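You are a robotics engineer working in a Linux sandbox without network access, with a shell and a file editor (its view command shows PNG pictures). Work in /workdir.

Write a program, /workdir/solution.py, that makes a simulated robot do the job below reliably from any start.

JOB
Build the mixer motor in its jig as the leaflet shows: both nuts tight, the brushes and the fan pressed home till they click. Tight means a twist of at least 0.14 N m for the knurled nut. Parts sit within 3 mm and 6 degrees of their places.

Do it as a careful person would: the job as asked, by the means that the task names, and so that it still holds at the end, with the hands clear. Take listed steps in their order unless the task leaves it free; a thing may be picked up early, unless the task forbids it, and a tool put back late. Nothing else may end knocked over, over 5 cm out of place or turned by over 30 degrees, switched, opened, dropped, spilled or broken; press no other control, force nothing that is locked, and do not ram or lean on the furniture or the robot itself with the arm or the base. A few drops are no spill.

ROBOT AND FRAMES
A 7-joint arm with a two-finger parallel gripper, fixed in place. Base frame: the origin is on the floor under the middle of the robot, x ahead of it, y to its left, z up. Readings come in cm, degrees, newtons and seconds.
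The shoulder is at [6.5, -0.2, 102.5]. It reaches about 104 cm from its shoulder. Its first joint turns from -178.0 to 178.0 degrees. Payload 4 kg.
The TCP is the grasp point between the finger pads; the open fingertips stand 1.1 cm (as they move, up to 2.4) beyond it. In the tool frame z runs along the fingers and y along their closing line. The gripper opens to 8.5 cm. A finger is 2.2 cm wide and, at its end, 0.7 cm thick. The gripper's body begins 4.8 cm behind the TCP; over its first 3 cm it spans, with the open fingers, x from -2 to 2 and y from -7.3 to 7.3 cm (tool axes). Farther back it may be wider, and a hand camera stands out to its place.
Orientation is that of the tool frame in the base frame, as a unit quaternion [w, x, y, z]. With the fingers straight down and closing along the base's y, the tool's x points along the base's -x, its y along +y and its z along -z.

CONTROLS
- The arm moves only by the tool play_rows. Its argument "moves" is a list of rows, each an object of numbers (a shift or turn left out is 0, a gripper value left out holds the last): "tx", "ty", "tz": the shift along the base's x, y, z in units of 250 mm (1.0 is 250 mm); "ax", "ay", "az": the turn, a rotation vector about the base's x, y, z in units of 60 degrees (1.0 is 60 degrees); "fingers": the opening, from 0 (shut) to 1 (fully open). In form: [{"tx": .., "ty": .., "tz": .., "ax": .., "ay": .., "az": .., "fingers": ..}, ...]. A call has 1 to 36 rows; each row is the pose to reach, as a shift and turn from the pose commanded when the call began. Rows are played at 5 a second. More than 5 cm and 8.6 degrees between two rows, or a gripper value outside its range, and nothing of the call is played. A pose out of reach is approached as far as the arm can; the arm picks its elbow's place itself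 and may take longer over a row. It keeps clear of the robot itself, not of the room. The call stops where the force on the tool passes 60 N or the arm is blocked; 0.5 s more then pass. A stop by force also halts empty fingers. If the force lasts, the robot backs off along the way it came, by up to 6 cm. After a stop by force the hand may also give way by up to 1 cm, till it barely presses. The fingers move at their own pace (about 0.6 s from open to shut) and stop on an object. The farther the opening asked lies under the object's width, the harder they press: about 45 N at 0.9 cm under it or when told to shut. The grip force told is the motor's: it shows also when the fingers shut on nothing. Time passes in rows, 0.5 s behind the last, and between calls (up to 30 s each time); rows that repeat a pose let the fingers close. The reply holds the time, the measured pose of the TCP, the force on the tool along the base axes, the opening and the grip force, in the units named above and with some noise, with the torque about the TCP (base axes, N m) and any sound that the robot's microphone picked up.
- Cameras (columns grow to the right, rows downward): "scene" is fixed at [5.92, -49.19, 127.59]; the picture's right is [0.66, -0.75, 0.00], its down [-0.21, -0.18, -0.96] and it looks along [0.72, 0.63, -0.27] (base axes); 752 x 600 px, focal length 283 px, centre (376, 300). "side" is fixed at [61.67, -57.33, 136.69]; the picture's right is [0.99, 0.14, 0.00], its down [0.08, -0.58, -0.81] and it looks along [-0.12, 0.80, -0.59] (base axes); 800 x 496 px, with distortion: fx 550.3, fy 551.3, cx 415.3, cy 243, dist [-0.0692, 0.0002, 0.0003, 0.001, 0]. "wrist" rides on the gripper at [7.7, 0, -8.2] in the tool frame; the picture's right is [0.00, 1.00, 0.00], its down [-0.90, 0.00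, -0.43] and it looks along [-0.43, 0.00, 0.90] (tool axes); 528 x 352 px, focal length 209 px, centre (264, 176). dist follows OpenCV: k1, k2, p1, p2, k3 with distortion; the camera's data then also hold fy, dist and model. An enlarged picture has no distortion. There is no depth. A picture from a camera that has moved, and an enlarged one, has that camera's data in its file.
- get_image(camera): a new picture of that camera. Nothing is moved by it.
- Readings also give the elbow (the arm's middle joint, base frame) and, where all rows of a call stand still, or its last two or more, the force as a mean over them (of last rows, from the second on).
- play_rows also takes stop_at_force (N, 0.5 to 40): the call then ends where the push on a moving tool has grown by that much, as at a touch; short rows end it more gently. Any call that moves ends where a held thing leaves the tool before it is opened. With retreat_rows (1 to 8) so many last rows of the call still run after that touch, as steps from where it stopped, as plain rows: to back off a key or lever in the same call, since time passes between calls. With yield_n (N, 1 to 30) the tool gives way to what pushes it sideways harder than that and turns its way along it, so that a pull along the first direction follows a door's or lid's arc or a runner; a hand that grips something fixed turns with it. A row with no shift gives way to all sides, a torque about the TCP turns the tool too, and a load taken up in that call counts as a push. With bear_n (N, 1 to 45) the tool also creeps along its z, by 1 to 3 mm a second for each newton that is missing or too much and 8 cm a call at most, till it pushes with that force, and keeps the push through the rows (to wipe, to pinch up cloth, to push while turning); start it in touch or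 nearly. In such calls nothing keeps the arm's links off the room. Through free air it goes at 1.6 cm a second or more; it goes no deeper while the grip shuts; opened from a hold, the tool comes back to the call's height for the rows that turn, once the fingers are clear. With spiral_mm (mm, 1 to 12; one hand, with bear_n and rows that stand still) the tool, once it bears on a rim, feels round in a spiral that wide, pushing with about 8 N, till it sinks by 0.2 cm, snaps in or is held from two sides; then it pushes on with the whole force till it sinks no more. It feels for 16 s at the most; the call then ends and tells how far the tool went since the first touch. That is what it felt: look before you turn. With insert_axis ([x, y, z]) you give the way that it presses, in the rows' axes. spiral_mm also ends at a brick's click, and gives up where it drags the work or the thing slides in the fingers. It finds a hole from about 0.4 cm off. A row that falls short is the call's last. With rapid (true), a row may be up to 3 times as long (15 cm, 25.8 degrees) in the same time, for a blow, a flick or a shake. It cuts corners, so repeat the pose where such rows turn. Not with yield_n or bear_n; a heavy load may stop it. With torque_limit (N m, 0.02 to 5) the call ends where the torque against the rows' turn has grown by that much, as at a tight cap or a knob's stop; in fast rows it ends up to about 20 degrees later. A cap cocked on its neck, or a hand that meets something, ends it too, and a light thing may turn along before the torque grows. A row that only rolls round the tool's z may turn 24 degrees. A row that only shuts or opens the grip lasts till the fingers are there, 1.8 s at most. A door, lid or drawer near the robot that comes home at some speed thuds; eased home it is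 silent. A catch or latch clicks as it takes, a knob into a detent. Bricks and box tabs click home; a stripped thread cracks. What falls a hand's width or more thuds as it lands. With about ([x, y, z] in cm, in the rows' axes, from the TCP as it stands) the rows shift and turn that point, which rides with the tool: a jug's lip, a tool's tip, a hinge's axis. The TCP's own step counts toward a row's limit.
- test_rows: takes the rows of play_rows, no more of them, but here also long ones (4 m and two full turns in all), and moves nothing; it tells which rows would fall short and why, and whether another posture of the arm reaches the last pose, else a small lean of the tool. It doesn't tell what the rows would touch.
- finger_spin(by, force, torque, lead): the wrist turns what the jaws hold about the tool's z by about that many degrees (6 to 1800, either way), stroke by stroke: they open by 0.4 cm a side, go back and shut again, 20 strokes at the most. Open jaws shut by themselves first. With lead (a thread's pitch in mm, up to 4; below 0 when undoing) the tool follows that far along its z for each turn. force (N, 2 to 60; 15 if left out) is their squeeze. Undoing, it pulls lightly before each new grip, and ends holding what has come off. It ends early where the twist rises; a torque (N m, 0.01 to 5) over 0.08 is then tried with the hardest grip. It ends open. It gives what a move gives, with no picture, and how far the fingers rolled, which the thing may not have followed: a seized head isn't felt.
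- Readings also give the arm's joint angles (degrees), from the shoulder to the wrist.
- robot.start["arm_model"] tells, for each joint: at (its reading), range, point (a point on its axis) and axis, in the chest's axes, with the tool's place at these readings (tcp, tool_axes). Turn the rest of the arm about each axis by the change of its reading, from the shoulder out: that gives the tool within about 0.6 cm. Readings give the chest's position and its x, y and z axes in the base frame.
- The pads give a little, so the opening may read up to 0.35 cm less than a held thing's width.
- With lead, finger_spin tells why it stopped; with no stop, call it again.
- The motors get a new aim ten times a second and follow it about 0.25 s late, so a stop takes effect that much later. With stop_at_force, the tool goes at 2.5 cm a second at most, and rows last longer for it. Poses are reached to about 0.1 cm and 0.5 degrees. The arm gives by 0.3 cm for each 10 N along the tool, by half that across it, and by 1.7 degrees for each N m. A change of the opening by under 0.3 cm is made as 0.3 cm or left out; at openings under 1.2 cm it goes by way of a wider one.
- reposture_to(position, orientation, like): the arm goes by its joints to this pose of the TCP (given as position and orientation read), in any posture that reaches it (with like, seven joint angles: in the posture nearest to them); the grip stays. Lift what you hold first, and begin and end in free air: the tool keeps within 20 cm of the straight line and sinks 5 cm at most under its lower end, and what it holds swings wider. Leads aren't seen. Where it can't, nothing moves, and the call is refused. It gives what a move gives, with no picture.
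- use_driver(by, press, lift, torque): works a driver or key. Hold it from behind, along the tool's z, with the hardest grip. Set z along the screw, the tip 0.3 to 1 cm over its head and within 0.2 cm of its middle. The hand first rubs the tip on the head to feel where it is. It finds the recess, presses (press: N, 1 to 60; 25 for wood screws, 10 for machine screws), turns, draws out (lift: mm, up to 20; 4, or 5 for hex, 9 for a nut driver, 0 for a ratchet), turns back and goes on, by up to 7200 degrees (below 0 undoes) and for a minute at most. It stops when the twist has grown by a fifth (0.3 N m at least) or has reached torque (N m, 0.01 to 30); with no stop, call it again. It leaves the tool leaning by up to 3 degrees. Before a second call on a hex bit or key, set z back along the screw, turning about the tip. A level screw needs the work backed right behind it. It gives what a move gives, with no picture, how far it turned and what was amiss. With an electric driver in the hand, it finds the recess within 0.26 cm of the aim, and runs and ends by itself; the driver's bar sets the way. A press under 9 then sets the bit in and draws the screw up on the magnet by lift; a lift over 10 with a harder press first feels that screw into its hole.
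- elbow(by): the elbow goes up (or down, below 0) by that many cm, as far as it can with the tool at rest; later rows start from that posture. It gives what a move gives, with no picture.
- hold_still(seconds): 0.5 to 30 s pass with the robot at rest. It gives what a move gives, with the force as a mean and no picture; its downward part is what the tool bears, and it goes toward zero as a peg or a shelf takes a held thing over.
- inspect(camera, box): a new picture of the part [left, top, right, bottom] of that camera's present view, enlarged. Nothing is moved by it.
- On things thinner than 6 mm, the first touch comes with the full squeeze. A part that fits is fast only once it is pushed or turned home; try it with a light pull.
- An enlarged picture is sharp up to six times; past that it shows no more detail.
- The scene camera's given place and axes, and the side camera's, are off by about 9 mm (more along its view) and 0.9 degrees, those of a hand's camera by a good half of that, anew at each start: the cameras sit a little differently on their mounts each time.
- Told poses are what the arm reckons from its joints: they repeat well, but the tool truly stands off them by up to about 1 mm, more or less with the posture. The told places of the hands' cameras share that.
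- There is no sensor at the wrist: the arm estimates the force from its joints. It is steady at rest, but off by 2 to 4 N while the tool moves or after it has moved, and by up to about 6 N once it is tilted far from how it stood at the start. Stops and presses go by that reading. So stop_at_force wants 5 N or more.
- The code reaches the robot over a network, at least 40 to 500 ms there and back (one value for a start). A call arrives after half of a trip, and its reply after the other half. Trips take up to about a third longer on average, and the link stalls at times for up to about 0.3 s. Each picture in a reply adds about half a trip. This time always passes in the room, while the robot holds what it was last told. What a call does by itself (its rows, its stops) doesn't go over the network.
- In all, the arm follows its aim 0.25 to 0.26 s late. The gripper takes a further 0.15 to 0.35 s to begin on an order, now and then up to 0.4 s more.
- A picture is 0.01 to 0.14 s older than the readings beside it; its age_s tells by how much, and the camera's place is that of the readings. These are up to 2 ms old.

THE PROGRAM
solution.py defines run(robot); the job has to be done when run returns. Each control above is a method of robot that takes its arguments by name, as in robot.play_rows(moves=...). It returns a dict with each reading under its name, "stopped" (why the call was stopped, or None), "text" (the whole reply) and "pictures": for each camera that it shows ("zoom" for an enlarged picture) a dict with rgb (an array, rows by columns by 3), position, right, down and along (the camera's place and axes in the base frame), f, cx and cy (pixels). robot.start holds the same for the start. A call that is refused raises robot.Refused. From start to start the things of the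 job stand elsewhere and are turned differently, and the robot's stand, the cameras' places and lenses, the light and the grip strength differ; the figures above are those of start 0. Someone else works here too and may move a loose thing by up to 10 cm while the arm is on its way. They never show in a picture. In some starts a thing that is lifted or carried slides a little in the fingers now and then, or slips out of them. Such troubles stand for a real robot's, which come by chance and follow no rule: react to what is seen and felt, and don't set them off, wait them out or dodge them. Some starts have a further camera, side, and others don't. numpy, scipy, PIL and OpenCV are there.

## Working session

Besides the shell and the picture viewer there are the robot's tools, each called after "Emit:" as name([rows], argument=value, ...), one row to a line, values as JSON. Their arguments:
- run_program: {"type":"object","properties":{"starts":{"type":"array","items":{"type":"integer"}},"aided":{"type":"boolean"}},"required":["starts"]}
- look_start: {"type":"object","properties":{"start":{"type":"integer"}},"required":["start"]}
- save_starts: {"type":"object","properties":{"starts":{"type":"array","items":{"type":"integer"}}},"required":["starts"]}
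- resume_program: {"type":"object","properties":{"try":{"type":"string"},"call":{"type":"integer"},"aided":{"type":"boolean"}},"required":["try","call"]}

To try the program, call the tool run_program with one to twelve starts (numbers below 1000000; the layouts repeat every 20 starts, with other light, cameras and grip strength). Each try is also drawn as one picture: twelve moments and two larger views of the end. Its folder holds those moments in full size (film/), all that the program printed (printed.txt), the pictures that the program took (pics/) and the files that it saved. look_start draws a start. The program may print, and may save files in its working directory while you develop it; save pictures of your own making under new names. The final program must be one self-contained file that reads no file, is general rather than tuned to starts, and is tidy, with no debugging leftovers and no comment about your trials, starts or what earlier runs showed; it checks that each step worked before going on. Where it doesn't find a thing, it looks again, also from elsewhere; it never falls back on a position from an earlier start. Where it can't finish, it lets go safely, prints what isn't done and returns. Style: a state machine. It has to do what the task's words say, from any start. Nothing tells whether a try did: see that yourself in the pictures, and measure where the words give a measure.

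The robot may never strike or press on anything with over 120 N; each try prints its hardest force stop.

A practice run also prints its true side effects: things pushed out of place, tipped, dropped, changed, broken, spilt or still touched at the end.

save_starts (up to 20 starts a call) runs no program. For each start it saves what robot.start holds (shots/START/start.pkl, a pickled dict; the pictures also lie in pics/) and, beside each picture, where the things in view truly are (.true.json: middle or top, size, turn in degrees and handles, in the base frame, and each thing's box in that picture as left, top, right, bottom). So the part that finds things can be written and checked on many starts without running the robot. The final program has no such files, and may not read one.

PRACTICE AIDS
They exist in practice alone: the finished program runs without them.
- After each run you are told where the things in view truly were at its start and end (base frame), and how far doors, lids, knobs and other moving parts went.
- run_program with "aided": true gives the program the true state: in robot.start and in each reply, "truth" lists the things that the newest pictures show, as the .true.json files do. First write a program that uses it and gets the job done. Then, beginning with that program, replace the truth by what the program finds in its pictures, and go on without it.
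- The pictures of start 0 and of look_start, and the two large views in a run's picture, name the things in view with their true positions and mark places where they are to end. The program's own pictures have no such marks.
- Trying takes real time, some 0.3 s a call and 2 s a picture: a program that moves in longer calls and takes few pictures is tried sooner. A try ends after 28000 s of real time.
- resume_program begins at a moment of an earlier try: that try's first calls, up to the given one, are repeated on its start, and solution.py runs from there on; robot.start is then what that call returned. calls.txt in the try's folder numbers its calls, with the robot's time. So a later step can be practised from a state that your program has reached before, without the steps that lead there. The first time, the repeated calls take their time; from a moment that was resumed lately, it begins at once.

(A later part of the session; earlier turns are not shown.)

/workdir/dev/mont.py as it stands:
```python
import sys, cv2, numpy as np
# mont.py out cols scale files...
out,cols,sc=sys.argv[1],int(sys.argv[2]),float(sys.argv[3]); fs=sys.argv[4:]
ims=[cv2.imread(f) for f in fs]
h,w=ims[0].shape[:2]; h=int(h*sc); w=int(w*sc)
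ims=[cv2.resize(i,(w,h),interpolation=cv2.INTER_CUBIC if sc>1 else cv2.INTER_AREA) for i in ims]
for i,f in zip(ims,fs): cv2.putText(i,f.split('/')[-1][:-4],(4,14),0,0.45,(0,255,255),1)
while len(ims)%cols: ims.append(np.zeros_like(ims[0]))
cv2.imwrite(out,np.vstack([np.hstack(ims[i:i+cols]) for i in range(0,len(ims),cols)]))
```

View /tmp/m1.png

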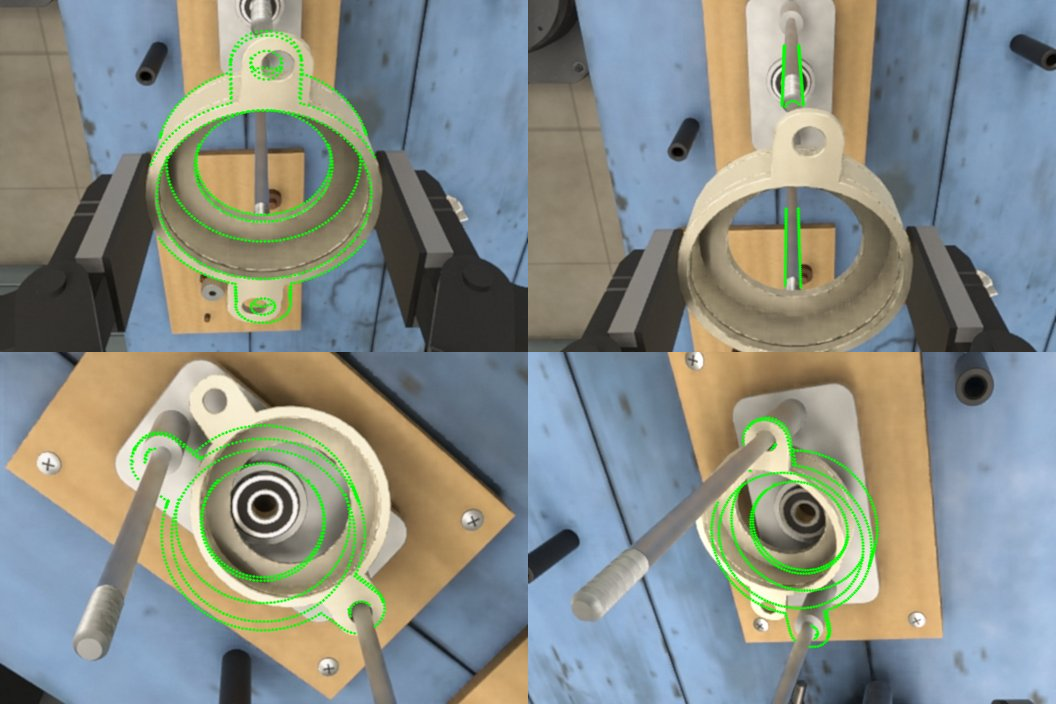

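```bash
cd /workdir && ./lg 042 33 107 160 "^$" 150 | grep -v "anchor"; echo; ./lg 042 33 190 230 "anchor" 150 | head -16
```

```text
[109] closed width=2.11 want=2.20 force=[-2.4 1.9 0.2] err=[-0.07 -0.02 0.01]
[110] in hand bearing share 0.78 at [43.21 26.09 73.7] moved [-0.03 0.02 -0.] rot [0.32 0.05 0.11] x=[-0.05 -0.03 -0. -0. -0.01 -0.]
[112] in hand bearing share 0.90 at [43.23 26.13 77.47] moved [0.03 0.04 3.78] rot [0.12 0.57 0.01] x=[-0.01 0. -0.25 -0. -0.59 0.]
[112] placing cost=0.33 drop=0.16 polar=[46.45 55.33 77.81 -25.83 -24.55 -46.59]
[114] in hand bearing share 0.89 at [44.73 40.08 76.47] moved [1.5 13.95 -1.01] rot [-0.43 -0.65 9.4] x=[-0. -0. -0.05 -0.01 0.2 -0.]
[118] aimed errs=[0.04 0.01 0.02]
[121] inserted short=0.12 force=[-2.9 2. 0.5] off=[-0.02 -0.03 0.11] sound=[]
[121] push short=0.11 off=[0.02 0.03 0.] force=[-2.9 2. 0.5] sound=[]
[122] push short=0.10 off=[-0.03 0. -0.] force=[-5.1 -0.4 7.2] sound=[]
[123] push short=0.10 off=[-0.03 0. -0.] force=[-4.8 0. 10.4] sound=[]
[124] push short=0.09 off=[-0.02 0.01 0.] force=[-5.3 -0.3 12.2] sound=[]
[125] == seat lower bearing t=220
[131] push short=0.40 off=[0.07 -0.01 0.] force=[-0.3 1.5 1.1] sound=[]
[132] push short=0.37 off=[0.03 -0.03 -0.] force=[-0.7 1.6 4.6] sound=[]
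[133] push short=0.18 off=[-0. -0.08 -0.] force=[-0.5 3. 5.2] sound=[]
[134] push short=0.07 off=[-0.04 0.01 0.] force=[-3. 1.8 9.9] sound=[]
[135] push short=0.06 off=[-0.04 0.02 0.] force=[-4.1 0.5 14.6] sound=[]
[136] push short=0.05 off=[-0.04 0.02 0.] force=[-3.4 -1. 18.3] sound=[]
[137] push short=0.05 off=[-0.03 0.02 0.] force=[-5. -2.4 24.6] sound=[]
[138] push short=0.04 off=[-0.03 0.02 0.] force=[-5.8 -3.1 28.3] sound=[]
[139] push short=0.04 off=[-0.02 0.02 0.] force=[-5.3 -3.8 31.6] sound=[]
[140] push short=0.03 off=[-0.02 0.02 0.] force=[-6.7 -5.3 37.7] sound=[]
[141] STOP play_rows stopped in row 2: the force on the tool passed its limit at 60 N (the readings are from after the stop); the commanded pose is no
[141] push short=0.05 off=[0.03 -0.01 -0.] force=[-4.5 1.9 3.3] sound=[]
[142] push short=0.04 off=[0.04 -0.08 -0.] force=[-4.8 0.8 6.7] sound=[]
[143] push short=0.03 off=[0.04 -0.07 -0.] force=[-6.5 0.5 12.5] sound=[]
[144] push short=0.03 off=[0.05 -0.06 -0.] force=[-7.4 0.8 16.1] sound=[]
[145] push short=0.02 off=[0.04 -0.06 -0.] force=[-10.5 -0.9 22.6] sound=[]
[146] push short=0.02 off=[0.04 -0.05 -0.] force=[-11.2 -0.5 26.] sound=[]
[147] push short=0.01 off=[0.04 -0.05 -0.] force=[-12.5 -1.7 31.8] sound=[]
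[148] push short=0.01 off=[0.05 -0.05 -0.] force=[-13.4 -1.2 35.8] sound=[]
[149] push short=0.01 off=[0.04 -0.05 -0.] force=[-15.7 -2.4 40.1] sound=[]
[150] push short=-0.00 off=[0.04 -0.04 -0.] force=[-16.6 -2.2 43.9] sound=[]
[151] seated off=[0. 0.08 0.05]
[158] verified bearing share 0.78 at [44.79 40.09 74.97] moved [0.01 0.03 -0.04] rot [1.13 -0.3 -0.] TRUE [44.9, 40.0, 75.1] tilt 0 local=[0.04 -0.02 
[158] == choose air baffle t=282

[194] located field coil share 0.45 at [43.46 58.79 75.56] moved [-0.11 -0.06 0.2] rot [-0. -0. 1.83] TRUE [43.5, 58.8, 75.6] tilt 0 flat=True
[194] grasp kind=field coil staging=False pitch=0 hold=[0. 0. 5.7] polar=[57.5 69.71 77.65 -0. 0. -40.26]
[196] pre-grasp field coil share 0.54 at [43.5 58.8 75.55] moved [0.04 0.02 -0.01] rot [-0.09 -0.1 -0.21] 
[198] closed width=5.48 want=5.50 force=[-0.9 1.9 1.1] err=[-0.02 -0.01 0.03]
[199] in hand field coil share 0.57 at [43.5 58.75 75.49] moved [0. -0.05 -0.05] rot [0.04 -0.1 0.27] x=[-0.04 -0.07 -0.01 -0.23 0.11 0.23]
[201] in hand field coil share 0.66 at [43.45 58.77 79.45] moved [-0.05 0.02 3.96] rot [0.09 0.1 0.28] x=[-0.01 0.01 -0.02 0.14 -0.04 0.31]
[201] placing cost=0.01 drop=0 polar=[46. 55.76 82.99 -0.11 0.08 43.34]
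[203] in hand field coil share 0.33 at [44.75 40.07 94.14] moved [1.3 -18.71 14.69] rot [1.04 -0.64 72.18] x=[-0.01 -0.01 -0.09 -0.3 0.71 -0.19]
[210] aimed errs=[0.05 0.06 0.06 0.08 0.04 0.06]
[213] held up short=1.47 force=[0.6 1. -3.9] tries=0
[217] held up short=1.50 force=[-0.4 0.1 -5.5] tries=1
[221] held up short=1.49 force=[0.5 -1.4 -5.3] tries=2
[225] held up short=1.48 force=[-0.3 0.7 -4.9] tries=3
[229] held up short=1.21 force=[0.7 -0.8 -6.] tries=4
```

```bash
cd /workdir && ./lg 042 34 340 400 "anchor" 150 | grep -v "held up" | head; ./lg 042 34 340 440 "anchor" 150 | grep "held up" | head -3;  ls runs/042_start34/n03[4-9]*; python dev/mont.py /tmp/m1.png 2 1 runs/042_start33/n0201_inhand.jpg runs/042_start33/n0203_inhand.jpg $(ls runs/042_start34/n03*inhand.jpg | tail -2); for s in 41 31 32 42 30 33 34; do grep "in hand" runs/042_start$s/log.txt | awk '{k=$4; for(i=1;i<=NF;i++) if($i=="share") printf "%s%s ", (k!=p? " |" substr(k,1,3) " " : ""), substr($(i+1),3); p=k}'; echo; done
```

```text
[344] verified sleeve share 0.79 at [31.04 46.48 85.43] moved [0.02 -0. -0.08] rot [-0.42 -0.1 -0.] TRUE [31.0, 46.6, 85.5] tilt 0 local=[-3.93 -0. 10
[344] == choose upper bracket t=658
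[349] located upper bracket share 0.46 at [46.06 52.71 73.7] moved [0.03 0.08 -0.2] rot [-0. -0. 1.8] TRUE [46.0, 52.8, 73.7] tilt 0 flat=True
[349] grasp kind=upper bracket staging=False pitch=0 hold=[0. 0. 2.84] polar=[52.78 66.21 74.79 -0. -0. -21.6]
[351] pre-grasp upper bracket share 0.60 at [46.08 52.73 73.66] moved [0.01 0.02 -0.04] rot [0.03 -0.13 0.48] 
[356] closed width=6.40 want=6.40 force=[0.2 -0.2 -0.7] err=[-0.03 -0.03 0.07]
[357] in hand upper bracket share 0.60 at [46.07 52.72 73.65] moved [-0. -0.01 -0.02] rot [0.12 0.1 -0.02] x=[-0.03 -0.01 0. 0.18 -0.1 0.05]
[359] in hand upper bracket share 0.53 at [46.06 52.73 77.58] moved [-0.01 0.01 3.94] rot [-0.14 -0.02 -0.02] x=[-0.02 -0.01 -0.02 -0.11 -0.05 -0.02]
[359] placing cost=0.05 drop=0 polar=[65.71 54.02 88.03 -0.22 0.08 69.72]
[361] in hand upper bracket share 0.22 at [28.22 49.22 92.73] moved [-17.84 -3.5 15.15] rot [-0.29 0.32 103.77] x=[-0. -0.02 -0.44 0.07 -0.56 0.]
[371] held up short=0.50 force=[1.1 0.7 1.7] tries=0
[375] held up short=0.52 force=[0.1 -0.1 1.7] tries=1
[379] held up short=0.51 force=[2.9 0.1 1.7] tries=2
runs/042_start34/n0343_anchor.jpg
runs/042_start34/n0344_verified.jpg
runs/042_start34/n0349_located.jpg
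runs/042_start34/n0351_pre-grasp.jpg
runs/042_start34/n0357_inhand.jpg
runs/042_start34/n0359_inhand.jpg
runs/042_start34/n0361_inhand.jpg
runs/042_start34/n0362_anchor.jpg
 |low 67 69 70  |bea 80 82 85  |air 68 65 61  |fie 54 64 62  |arm 63 69 65  |sle 76 75 72 77 79 79  |upp 52 49 53  |bea 76 74 76  |nut 76 72 71 78 69 73  |bru 59 70 60 57 71 76  |fan 74 71 82 
 |low 66 67 68  |bea 78 87 85  |air 66 66 65  |fie 48 67 57  |arm 47 52 40 67 69 71  |sle 66 68 73 69 66 71  |upp 57 52 54  |bea 72 75 77  |nut 78 75 67 75 71 70  |bru 60 66 65 57 66 64  |fan 76 70 78 
 |low 69 69 71  |bea 77 89 88  |air 65 67 66 66 67 62  |fie 55 67 61  |arm 47 52 49 59 69 73  |sle 82 79 71 73 84 71  |upp 57 49 58  |bea 74 75 75  |nut 71 74 68 75 71 71  |bru 60 67 64 61 66 73  |fan 80 76 77 
 |low 62 64 68  |bea 78 79 72  |air 64 66 63  |fie 46 64 56  |arm 53 23 14  |sle 76 90 85 74 80 81 76 67 67 
 |low 61 64 61  |bea 80 84 88  |air 59 59 43  |fie 52 63 58  |arm 53 57 51 68 73 68 
 |low 60 62 63  |bea 78 90 89  |air 62 58 59  |fie 57 66 33 
 |low 66 67 64  |bea 80 89 89  |air 64 64 60  |fie 50 62 61  |arm 45 50 46 44 59 62  |sle 73 71 69 70 74 65  |upp 60 53 22 
```

View /tmp/m1.png

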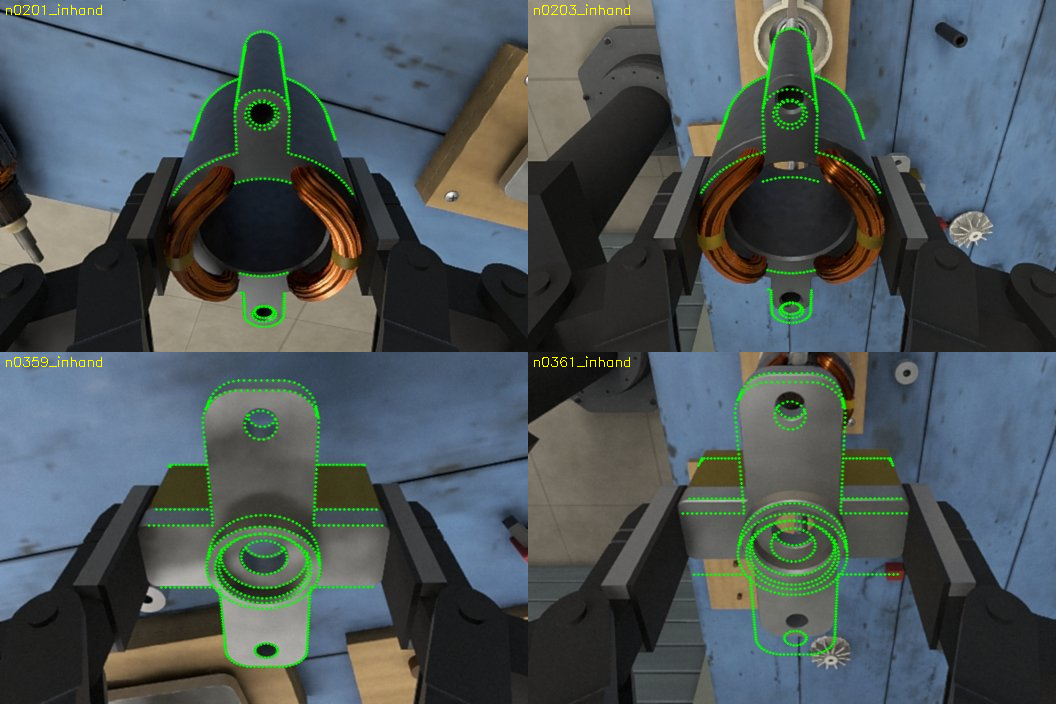

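```bash
cd /workdir && wc -l src/*.py dev/harness.py && cat src/10_geometry.py src/20_parts.py
```

```text
   251 src/10_geometry.py
    54 src/20_parts.py
    52 src/22_models.py
   200 src/30_vision.py
   149 src/40_arm.py
   135 src/45_world.py
    51 src/48_colour.py
    72 src/50_survey.py
   246 src/55_census.py
   153 src/60_grasp.py
    94 src/62_staging.py
   134 src/70_hand.py
   513 src/80_job.py
   105 dev/harness.py
  2209 total
import copy
import math
import re
from collections import namedtuple

import cv2
import numpy as np
from scipy.ndimage import binary_fill_holes, distance_transform_edt, maximum_filter
from scipy.optimize import least_squares
from scipy.spatial import cKDTree
from scipy.spatial.transform import Rotation

X, Y, Z = np.eye(3)


# ---------------------------------------------------------------- geometry
# Lengths are in cm and angles in degrees; a pose is a 4 x 4 matrix.

def unit(v):
    v = np.asarray(v, float)
    return v / math.hypot(*v)


def turn(axis, angle):
    x, y, z = unit(axis).tolist()
    c, s = math.cos(math.radians(angle)), math.sin(math.radians(angle))
    k = 1 - c
    return np.array([(c + x * x * k, x * y * k - z * s, x * z * k + y * s),
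                     (x * y * k + z * s, c + y * y * k, y * z * k - x * s),
                     (x * z * k - y * s, y * z * k + x * s, c + z * z * k)])


def rotvec(matrix):
    return Rotation.from_matrix(matrix[:3, :3]).as_rotvec(degrees=True)


def pose(position=(0, 0, 0), rotation=np.eye(3)):
    result = np.eye(4)
    result[:3, :3], result[:3, 3] = rotation, position
    return result


def shift(x=0.0, y=0.0, z=0.0):
    return pose((x, y, z))


def spin(axis, angle):
    return pose(rotation=turn(axis, angle))


def twist(six):
    """The pose for a shift (first three numbers) and a rotation vector (last three)."""
    return pose(six[:3], Rotation.from_rotvec(six[3:], degrees=True).as_matrix())


def inv(p):
    return pose(-p[:3, :3].T @ p[:3, 3], p[:3, :3].T)


def carry(p, points):
    return np.asarray(points, float) @ p[:3, :3].T + p[:3, 3]


def wrap(angle, period=360):
    return (angle + period / 2) % period - period / 2


def heading(v):
    return math.degrees(math.atan2(v[1], v[0]))


def between(a, b):
    return math.degrees(math.acos(max(-1.0, min(1.0, unit(a) @ unit(b)))))


def swing(a, b):
    """The smallest rotation that takes direction a to direction b."""
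    axis = np.cross(a, b)
    return turn(axis, between(a, b)) if np.linalg.norm(axis) > 1e-9 else np.eye(3)


def blend(a, b, share):
    rotation = Rotation.from_rotvec(rotvec(b @ inv(a)) * share, degrees=True).as_matrix()
    return pose(a[:3, 3] + (b[:3, 3] - a[:3, 3]) * share, rotation @ a[:3, :3])


def apart(a, b):
    return float(np.linalg.norm(a[:3, 3] - b[:3, 3]))


def tool_down(yaw):
    """Fingers straight down, the hand camera standing out toward this heading."""
    return turn(Z, yaw) @ np.diag([1.0, -1.0, -1.0])


class Prism:
    """A rectangle with rounded corners, raised from z0 to z1 while it widens by `flare`."""

    def __init__(self, length, width, radius, z0, z1, at=(0, 0), angle=0, flare=0.0, cut=False):
        self.half, self.radius = np.array([length, width]) / 2, radius
        self.z0, self.z1, self.flare, self.cut = z0, z1, flare, cut
        self.at, self.axes = np.array(at, float), turn(Z, angle)[:2, :2]
        self.rims, self.sides = (0, 1), not cut

    def shows(self, rims=(), sides=False):
        """Say which rims (0 foot, 1 top) and whether the sides make edges in a picture."""
        self.rims, self.sides = rims, sides
        return self

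    def covers(self, points):
        q = np.abs((points[..., :2] - self.at) @ self.axes) - self.half + self.radius
        qx, qy = q[..., 0], q[..., 1]
        gap = np.hypot(np.maximum(qx, 0), np.maximum(qy, 0)) + np.minimum(np.maximum(qx, qy), 0)
        t = (points[..., 2] - self.z0) / (self.z1 - self.z0)
        return (t >= 0) & (t <= 1) & (gap < self.radius + self.flare * t)

    def outline(self, step):
        """Points round the foot, and their outward normals."""
        core, points, normals = self.half - self.radius, [], []
        corners = np.array([(1, 1), (-1, 1), (-1, -1), (1, -1), (1, 1)]) * core
        for i in range(4):
            count = math.ceil(self.radius * math.pi / 2 / step)
            for a in (i + (np.arange(count) + 0.5) / count) * math.pi / 2:
                normals.append((math.cos(a), math.sin(a)))
                points.append(corners[i] + self.radius * np.array(normals[-1]))
            side = (math.cos((i + 1) * math.pi / 2), math.sin((i + 1) * math.pi / 2))
            count = round(np.linalg.norm(corners[i + 1] - corners[i]) / step)
            for t in (np.arange(count) + 0.5) / max(count, 1):
                normals.append(side)
                points.append(corners[i] * (1 - t) + corners[i + 1] * t + self.radius * np.array(side))
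        return np.array(points) @ self.axes.T + self.at, np.array(normals) @ self.axes.T


def disc(diameter, z0, z1, at=(0, 0), top=None, cut=False):
    flare = 0.0 if top is None else (top - diameter) / 2
    return Prism(diameter, diameter, diameter / 2, z0, z1, at, flare=flare, cut=cut)


def hole(diameter, z0, z1, at=(0, 0), top=None):
    return disc(diameter, z0, z1, at, top, cut=True)


class Solid:
    """Prisms added and cut in order; it knows its creases, its skin and what it hides."""
    CELL = 0.05

    def __init__(self, prisms, step=0.15):
        self.prisms, self.step = prisms, step
        rims = [np.c_[p + n * prism.flare * t, np.full(len(p), z)]
                for prism in prisms if not prism.cut for p, n in [prism.outline(0.1)]
                for t, z in ((0, prism.z0), (1, prism.z1))]
        self.low, self.high = np.vstack(rims).min(0), np.vstack(rims).max(0)
        self.middle = (self.low + self.high) / 2
        self.size = np.linalg.norm(self.high - self.low) / 2
        self.cell = max(self.CELL, (np.prod(self.high - self.low) / 3e6) ** (1 / 3))
        axes = [np.arange(a + self.cell / 2, b, self.cell) for a, b in zip(self.low, self.high)]
        plane = np.stack(np.meshgrid(axes[0], axes[1], [0.0], indexing="ij"), -1)[:, :, 0]
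        self.grid = np.stack([self.covers(plane + Z * z, z) for z in axes[2]], -1)
        self.creases = self.find_creases()
        self.walls = [(prism, *prism.outline(min(0.05, prism.radius / 3)))
                      for prism in prisms if prism.z1 - prism.z0 > 0.25 and prism.sides]
        self.skin = self.find_skin(max(0.3, 1.6 * step))
        self.zone = None

    def covers(self, points, level=None):
        inside = np.zeros(points.shape[:-1], bool)
        for prism in self.prisms:
            if level is None or prism.z0 <= level <= prism.z1:
                part = prism.covers(points)
                inside = inside & ~part if prism.cut else inside | part
        return inside

    def find_creases(self):
        """Rim points at which the surface folds: their places, tangents and outward directions."""
        angles = (np.arange(24) + 0.5) * math.pi / 12
        found = []
        for prism in self.prisms:
            p, n = prism.outline(self.step)
            n3 = np.c_[n, np.zeros(len(n))]
            ring = np.cos(angles)[:, None, None] * n3 + np.sin(angles)[:, None, None] * Z
            for t in prism.rims:
                points = np.c_[p + n * prism.flare * t, np.full(len(p), (prism.z0, prism.z1)[t])]
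                inside = self.covers(points + 0.015 * ring)
                share = inside.mean(0)
                keep = (share > 0.1) & (share < 0.9) & (np.abs(share - 0.5) > 0.07)
                outward = (ring * ~inside[..., None]).sum(0)[keep]
                outward /= np.linalg.norm(outward, axis=1, keepdims=True)
                found.append(np.hstack([points[keep], np.cross(Z, n3[keep]), outward]))
        found = np.vstack(found)
        twins = cKDTree(found[:, :3]).query_pairs(self.step / 4, output_type="ndarray")
        return np.delete(found, twins[:, 1], 0)

    def find_skin(self, step):
        padded = np.pad(self.grid, 1)
        core = padded.copy()
        for axis in range(3):
            core &= np.roll(padded, 1, axis) & np.roll(padded, -1, axis)
        points = (np.argwhere(padded & ~core) - 0.5) * self.cell + self.low
        points = points[np.argsort(-np.linalg.norm(points - self.middle, axis=1), kind="stable")]
        cells = np.floor(points / step).astype(int) @ np.array([1, 1 << 10, 1 << 20])
        return points[np.unique(cells, return_index=True)[1]]

    def contours(self, eye):
        """The creases and the walls' outlines, as seen from this point in the solid's frame."""
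        found = [self.creases]
        for prism, p, n in self.walls:
            height = prism.z1 - prism.z0
            facing = ((eye[:2] - p) * n).sum(1) - prism.flare / height * (eye[2] - prism.z0)
            count = math.ceil(height / self.step)
            t = ((np.arange(count) + 0.5) / count)[:, None]
            for i in np.flatnonzero(facing * np.roll(facing, 1) < 0):
                share = facing[i] / (facing[i] - facing[i - 1])
                outward = np.r_[unit(n[i] + (n[i - 1] - n[i]) * share), 0]
                run = outward * prism.flare + Z * height
                points = np.r_[p[i] + (p[i - 1] - p[i]) * share, prism.z0] + t * run
                found.append(np.hstack([points, np.tile(np.r_[unit(run), outward], (count, 1))]))
        lines = np.vstack(found[1:] + [np.zeros((0, 9))])
        bare = self.covers(lines[:, :3] - 0.03 * lines[:, 6:]) & ~self.covers(lines[:, :3] + 0.03 * lines[:, 6:])
        edges = np.vstack([self.creases, lines[bare]])
        return edges if self.zone is None else edges[self.zone(edges[:, :3])]

    def within(self, zone):
        """The same solid, showing only the contour points that pass this test."""
        part = copy.copy(self)
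        part.zone = zone
        return part

    def hides(self, points, eye):
        """Which points the solid hides from the eye (all in the solid's frame)."""
        rays = eye - points
        length = np.linalg.norm(rays, axis=1)
        rays /= length[:, None]
        enter, leave = ray_span(points, rays, self.low, self.high)
        enter, leave = np.maximum(enter, 0), np.minimum(leave, length)
        hidden, crossing = np.zeros(len(points), bool), np.flatnonzero(enter < leave)
        if len(crossing):
            t = np.arange(0, (leave - enter)[crossing].max(), 2 * self.cell, dtype=np.float32)
            first = (points + rays * enter[:, None] - self.low)[crossing] / self.cell
            cells = (first.astype(np.float32)[:, None]
                     + (rays[crossing] / self.cell).astype(np.float32)[:, None] * t[:, None]).astype(np.int32)
            cells = np.clip(cells, 0, np.array(self.grid.shape) - 1)
            solid = self.grid[cells[..., 0], cells[..., 1], cells[..., 2]]
            hidden[crossing] = (solid & (t < (leave - enter)[crossing, None])).any(1)
        return hidden


def ray_span(origins, rays, low, high):
    """Where rays enter and leave a box."""
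    rays = np.where(np.abs(rays) < 1e-9, 1e-9, rays)
    a, b = (low - origins) / rays, (high - origins) / rays
    return np.minimum(a, b).max(-1), np.maximum(a, b).min(-1)


# ---------------------------------------------------------------- the hand

def tip_reach(opening):
    """How far the fingertips stand beyond the TCP."""
    return 1.13 + math.sqrt(5.715 ** 2 - (opening / 2 - 0.55) ** 2) - 4.355


def hand_boxes(opening):
    """The hand as boxes in the tool's frame: low corners, high corners, radii of the upright edges."""
    tip, y = tip_reach(opening), opening / 2
    finger = [(1.1, y, y + 0.75, tip - 3.8, tip),
              (0.8, y + 0.7, y + 1.4, tip - 3.8, tip - 0.6),
              (1.95, y + 0.1, y + 1.7, tip - 5.2, tip - 3.8),
              (1.4, y + 0.1, y + 3.15, tip - 5.7, tip - 4.4),
              (1.95, 0.6 + y * 0.3, min(y + 4.4, 7.3), tip - 7.2, tip - 5.2),
              (1.95, 0.0, 6.2 + y * 0.26, -9.5, tip - 7.2)]
    boxes = [(-x, min(s * a, s * b), z0, x, max(s * a, s * b), z1, 0) for x, a, b, z0, z1 in finger for s in (1, -1)]
    boxes += [(-2.0, -3.8, -7.9, 2.0, 3.8, -4.8, 0),      # palm
              (-3.8, -3.8, -14.2, 3.8, 3.8, -7.9, 3.8),
              (-5.0, -1.6, -14.2, -3.5, 1.6, -10.0, 0),   # cable socket
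              (3.0, -1.2, -14.0, 7.0, 1.2, -9.5, 0),      # camera and its bracket
              (5.5, -2.3, -12.5, 11.0, 2.3, -6.4, 0),
              (0.0, -4.8, -19.0, 8.0, 4.8, -14.2, 1.5),
              (-4.8, -4.8, -36.0, 4.8, 4.8, -14.2, 4.8)]  # wrist
    boxes = np.array(boxes)
    return boxes[:, :3], boxes[:, 3:6], boxes[:, 6]


SEEN_BOXES = slice(0, 13)


def hand_gap(tool, opening, points, most=3.0):
    """The distance from the hand to the nearest of the points, up to `most`."""
    low, high, radius = hand_boxes(opening)
    local = carry(inv(tool), points)
    local = local[((local > low.min(0) - most) & (local < high.max(0) + most)).all(1)]
    gap = most
    for a, b, r in zip(low, high, radius):
        q = np.abs(local - (a + b) / 2) - (b - a) / 2
        q = q[q.max(1) < gap]
        if len(q):
            side = np.hypot(*np.maximum(q[:, :2] + r, 0).T) + np.minimum((q[:, :2] + r).max(1), 0) - r
            depth = np.minimum(np.maximum(side, q[:, 2]), 0)
            gap = min(gap, (np.hypot(np.maximum(side, 0), np.maximum(q[:, 2], 0)) + depth).min())
    return float(gap)


def hand_lowest(tool, opening):
    low, high, radius = hand_boxes(opening)
    up = tool[2, :3]
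    half = (high - low) / 2 - radius[:, None] * (1, 1, 0)
    return float(((low + high) / 2 @ up - half @ np.abs(up) - radius * np.hypot(*up[:2])).min() + tool[2, 3])
```

```bash
cd /workdir && cat src/70_hand.py src/40_arm.py
```

```text
# ---------------------------------------------------------------- the hand at work

class Worker:
    """Looking, carrying and gripping, with a record of the bench and of what the hand holds."""

    def __init__(self, robot):
        self.arm, self.bench = Arm(robot), None
        self.held = self.grasp = self.hold = None

    def room(self, *ignored):
        load = carry(inv(self.hold), self.held.solid.skin[::2]) if self.held else None
        return Room(self.bench, self.held, *ignored, load=load)

    def travel(self, goal, opening=None):
        """Go there past everything. The fingers narrow at the start of the way, but widen at its end."""
        arm = self.arm
        narrow = opening is not None and opening < arm.opening
        for _ in range(4):
            path = route(arm, self.room(), goal, opening if narrow else arm.opening, 2.5 if self.held else 4.0)
            if arm.play(path or [goal], opening if narrow else None) or not arm.shied:
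                break
        if arm.stopped:
            raise Trouble("the arm was stopped on its way")
        if apart(arm.tool, goal) > 1.0:
            arm.go(goal, 2.0)
        if apart(arm.tool, goal) > 1.0:
            raise Trouble("the arm fell short")
        if opening is not None and opening > arm.opening + 0.3:
            arm.set_fingers(opening)

    def settle(self, goal, within=0.03):
        """Correct the pose until the point `within` counts for is where it should be."""
        point = carry(inv(self.hold), (0, 0, 0)) if self.held else np.zeros(3)
        for _ in range(3):
            if np.linalg.norm(carry(goal, point) - carry(self.arm.tool, point)) < within and apart(goal, self.arm.tool) < 2 * within:
                break
            self.arm.go(goal, 0.5)

    # -- looking

    def viewpoints(self, point, distance):
        """Poses from which the hand camera has this point before it, clear of the fingers."""
        arm = self.arm
        bearing = arm.polar(pose(point))[0]
        ray = unit(arm.eye.mount[:3, :3] @ (0, -0.1, 1))
        for lean in (0, -15, -30, -45, 15):
            for roll in range(-140, 141, 35):
                rotation = arm.from_polar([bearing, 1, 0, 0, lean, roll])[:3, :3]
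                yield pose(point - rotation @ (arm.eye.mount[:3, 3] + ray * distance), rotation), abs(lean) / 60

    def view_of(self, thing, earlier=(), shown=None):
        """Go where the thing shows well, from a new side, and take its picture."""
        arm, room, shown = self.arm, self.room(), shown or thing.solid
        edges = shown.contours(carry(inv(thing.pose), thing.centre + 30 * Z))[:, :3]
        points = carry(thing.pose, edges)
        middle, size = (points.min(0) + points.max(0)) / 2, np.linalg.norm(np.ptp(points, axis=0)) / 2
        screens, ranked, roll = self.bench.screens(middle, thing), [], arm.here()[5]
        for extra in (0, 4, 8, 14):
            for tool, cost in self.viewpoints(middle, 15 + 1.3 * size + extra):
                sight = carry(tool, arm.eye.mount[:3, 3]) - middle
                cost += extra / 10 + strain(arm, tool) + apart(tool, arm.tool) / 60 + abs(arm.polar(tool)[5] - roll) / 250
                cost += sum(max(0, 42 - between(sight, view.camera[:3, 3] - middle)) / 14 for view in earlier)
                cost += max(0, between(sight, Z) - 35) / 15
                ranked.append((cost, tool))
        best_cost, best = math.inf, None
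        for cost, tool in sorted(ranked, key=lambda pair: pair[0]):
            if cost < best_cost and room.gap(tool, FULL_OPEN) > 2.5:
                hidden = np.zeros(len(points[::8]), bool)
                for solid, at in screens:
                    hidden |= solid.hides(carry(inv(at), points[::8] + 0.1 * Z), carry(inv(at) @ tool, arm.eye.mount[:3, 3]))
                if cost + 4 * hidden.mean() < best_cost:
                    best_cost, best = cost + 4 * hidden.mean(), tool
        if best is None:
            raise Trouble(f"no place from which to see the {thing.kind}")
        self.travel(best, FULL_OPEN)
        return arm.look_at(points, 2.0)

    # -- gripping

    def take(self, thing, grasp):
        """Pick the thing up, after a last look at it from close by."""
        arm, opening = self.arm, open_wide(grasp.grip)
        self.travel(thing.pose @ grasp.hold @ shift(z=-4.5), opening)
        view = arm.look_at(thing.skin[::10], 0.8)
        screens = self.bench.screens(thing.centre, thing)
        placed, share = refine(thing.solid, thing.pose, [view], (0.15, 0.15, 0.02, 0.2, 0.2, 0.5), 0.3, screens)
        note("pre-grasp", thing, placed, share, [view])
        if share < 0.35:
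            raise Trouble(f"the {thing.kind} is no longer there")
        thing.pose = placed
        goal = thing.pose @ grasp.hold
        if not arm.go(goal @ shift(z=-0.0), 0.4, stop_at_force=7):
            arm.go(arm.tool @ shift(z=-4), 1.0)
            raise Trouble(f"the fingers met something at the {thing.kind}")
        self.settle(goal, 0.06)
        arm.set_fingers(max(0.0, grasp.grip.width - SQUEEZE.get(thing.kind, 1.0)))
        note("closed", width=arm.opening, want=grasp.grip.width, force=arm.force, err=arm.tool[:3, 3] - goal[:3, 3])
        if not -0.5 < arm.opening - grasp.grip.width < 0.25:
            arm.set_fingers(opening)
            arm.go(arm.tool @ shift(z=-4), 1.0)
            raise Trouble(f"the fingers missed the {thing.kind}")
        hold = inv(thing.pose) @ arm.tool
        hold = hold @ shift(y=carry(inv(hold), (*grasp.grip.at, grasp.grip.z1))[1])
        self.held, self.grasp, self.hold, arm.gripped = thing, grasp, hold, arm.opening
        self.check_hold((0.08, 0.08, 0.015), 0.3)
        arm.go(shift(z=4) @ arm.tool, 0.7)

    def check_hold(self, slide=(0.03, 0.03, 0.3), tilt=2.0, view=None):
        """See how the thing lies in the fingers. `slide` is how far it may have moved along x, y and z."""
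        arm, thing, grip = self.arm, self.held, self.grasp.grip
        view = view or arm.look_at(carry(arm.tool @ inv(self.hold), thing.solid.skin[::10]), 0.8)
        guess = view.tool @ inv(self.hold)
        pivot, axes = carry(guess, (*grip.at, (grip.z0 + grip.z1) / 2)), view.tool[:3, :3]

        def placing(x):
            return pose(pivot) @ twist(np.r_[x[:3], axes[:, :2] @ x[3:5] + guess[:3, 2] * x[5]]) @ pose(-pivot) @ guess

        screens = self.bench.screens(pivot, thing)
        x, share = align([(view, thing.solid, placing, screens)], (*slide, 0.4, tilt, 1.0), 0.3)
        note("in hand", thing, placing(x), share, [view], x=x)
        self.hold = inv(placing(x)) @ view.tool
        thing.pose = placing(x)
        return share

    def let_go(self):
        arm, thing = self.arm, self.held
        thing.pose, arm.gripped = arm.tool @ inv(self.hold), None
        arm.set_fingers(min(FULL_OPEN, self.grasp.grip.width + 0.8))
        self.held = self.grasp = self.hold = None


SQUEEZE = {"air baffle": 0.6, "fan": 0.9}


# ---------------------------------------------------------------- the arm

FULL_OPEN = 8.5


class Trouble(Exception):
    """Something went otherwise than planned; the state machine looks again."""


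class Eye:
    """Where the hand camera sits on the tool, as told and as calibrated, and how it renders the table's blue."""

    def __init__(self, told):
        self.told, self.mount, self.doubt = told, told, 1.0
        self.table = None


def camera_pose(picture):
    axes = np.column_stack([picture["right"], picture["down"], picture["along"]])
    return pose(picture["position"], Rotation.from_matrix(axes).as_matrix())


class Arm:
    def __init__(self, robot):
        self.robot, self.heard, self.gripped = robot, [], None
        self.read(robot.start)
        self.aim, self.asked = self.tool, self.opening
        model, chest = robot.start["arm_model"], np.array(robot.start["chest position"])
        points = np.array(model["point"]) + chest
        self.shoulder = np.r_[points[0, :2], points[1, 2]]
        self.upper_arm = np.linalg.norm(points[3] - points[1])
        self.forearm = np.linalg.norm(points[5] - points[3])
        self.hand = np.linalg.norm(np.array(model["tcp"]) + chest - points[5])
        self.lens = robot.start["pictures"]["wrist"]
        self.eye = Eye(inv(self.tool) @ camera_pose(self.lens))

    def read(self, reply):
        w, x, y, z = reply["orientation"]
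        self.tool = pose(reply["position"], Rotation.from_quat([x, y, z, w]).as_matrix())
        self.force, self.torque = np.array(reply["ft_force"]), np.array(reply["torque"])
        self.opening, self.joints = reply["width"], reply["joint angles"]
        self.stopped, self.text = reply["stopped"], reply["text"]
        self.listen(reply)
        return reply

    def listen(self, reply):
        for line in re.findall(r"^heard: (.*)$", reply["text"], re.MULTILINE):
            self.heard = self.heard + re.findall(r"\w+", line)
        return reply

    @property
    def shied(self):
        """Whether the last move ended only because the arm came near the robot's own stand."""
        return "robot's body" in (self.stopped or "")

    # -- what the arm can reach

    def polar(self, tool):
        """Bearing, distance and height round the shoulder, then the tool's lean (two numbers) and roll."""
        offset = tool[:3, 3] - self.shoulder
        local = turn(Z, -heading(offset)) @ tool[:3, :3]
        lean = swing(-Z, local[:, 2])
        return np.r_[heading(offset), np.hypot(*offset[:2]), tool[2, 3], rotvec(lean)[:2], heading(lean.T @ local[:, 0])]

    def here(self):
        """The tool's polar pose, its roll counted on past half a turn as the wrist has it."""
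        polar = self.polar(self.tool)
        if abs(polar[5]) > 140 and polar[5] * self.joints[6] < 0:
            polar[5] -= 360 * np.sign(polar[5])
        return polar

    def from_polar(self, polar):
        bearing, distance, height, lean_x, lean_y, roll = polar
        lean = Rotation.from_rotvec([lean_x, lean_y, 0], degrees=True).as_matrix()
        position = np.r_[(self.shoulder + turn(Z, bearing) @ X * distance)[:2], height]
        return pose(position, turn(Z, bearing) @ lean @ tool_down(roll))

    def spare(self, tool):
        """How much reach is to spare (cm), at the elbow or at the wrist."""
        x, y, z = (tool[:3, 3] - self.hand * tool[:3, 2] - self.shoulder).tolist()
        out, length, a, b = math.hypot(x, y), math.hypot(x, y, z), self.upper_arm, self.forearm
        droop = math.acos(min(1.0, max(-1.0, (b * b + length * length - a * a) / (2 * b * length)))) - math.asin(z / length)
        fold = between((x, y, -out * math.tan(droop)) if droop < math.pi / 2 else -Z, tool[:3, 2])
        return min(a + b - 0.6 - length, length - 27, out - 20, (114 - fold) / 3)

    # -- moving

    def play(self, poses, opening=None, base=None, **options):
        """Play poses as rows. They count from the measured pose unless `base` is given."""
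        base = self.tool if base is None else base
        if opening is not None:
            self.asked = float(np.clip(opening, 0, FULL_OPEN))
        for first in range(0, len(poses), 36):
            rows = []
            for p in poses[first:first + 36]:
                numbers = np.r_[(p[:3, 3] - base[:3, 3]) / 25, rotvec(p @ inv(base)) / 60]
                rows.append(dict(zip(("tx", "ty", "tz", "ax", "ay", "az"), map(float, numbers))))
                if opening is not None:
                    rows[-1]["fingers"] = self.asked / FULL_OPEN
                if len(rows) > 1 and np.linalg.norm(numbers[3:]) > 2.9:
                    break
            self.read(self.robot.play_rows(moves=rows, **options))
            base = self.aim = self.tool if self.stopped else poses[first + len(rows) - 1]
            if self.gripped is not None and (self.opening < self.asked + 0.1 or "left" in (self.stopped or "")):
                note("LOST", text=self.text)
                self.gripped = None
                raise Trouble("the part slipped out of the fingers")
            if self.stopped:
                return False
            if len(rows) < len(poses[first:first + 36]):
                return self.play(poses[first + len(rows):], None, base, **options)
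        return True

    @staticmethod
    def line(start, goal, step=4.0, angle=7.5):
        count = max(1, math.ceil(apart(start, goal) / step), math.ceil(np.linalg.norm(rotvec(goal @ inv(start))) / angle))
        return [blend(start, goal, (i + 1) / count) for i in range(count)]

    def go(self, goal, step=4.0, opening=None, **options):
        return self.play(self.line(self.tool, goal, step), opening, **options)

    def push(self, offset, step=0.2, **options):
        """Move the commanded pose on by an offset, whatever the tool has met."""
        return self.play(self.line(self.aim, pose(offset) @ self.aim, step), base=self.aim, **options)

    def set_fingers(self, opening):
        self.play([self.aim], opening, base=self.aim)

    # -- seeing

    def look(self, box):
        picture = self.listen(self.robot.inspect(camera="wrist", box=[int(round(b)) for b in box]))["pictures"]["zoom"]
        camera = camera_pose(picture)
        return View(picture, camera @ inv(self.eye.told), self.opening, self.eye)

    def look_at(self, points, margin=0.6):
        """An enlarged picture that takes in these points."""
        height, width = self.lens["rgb"].shape[:2]
        local = carry(inv(self.tool @ self.eye.mount), points)
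        depth = np.maximum(local[:, 2:], 3.0)
        pixels = local[:, :2] / depth * self.lens["f"] + (self.lens["cx"], self.lens["cy"])
        pixels = np.clip(pixels, 0, (width, height))
        rim = margin * self.lens["f"] / depth.min()
        share = np.clip(((np.ptp(pixels, axis=0) + 2 * rim) / (width, height)).max(), 1 / 6, 0.9)
        size = share * np.array([width, height])
        corner = np.clip((pixels.min(0) + pixels.max(0) - size) / 2, 0, (width, height) - size)
        return self.look(np.r_[corner, corner + size])
```

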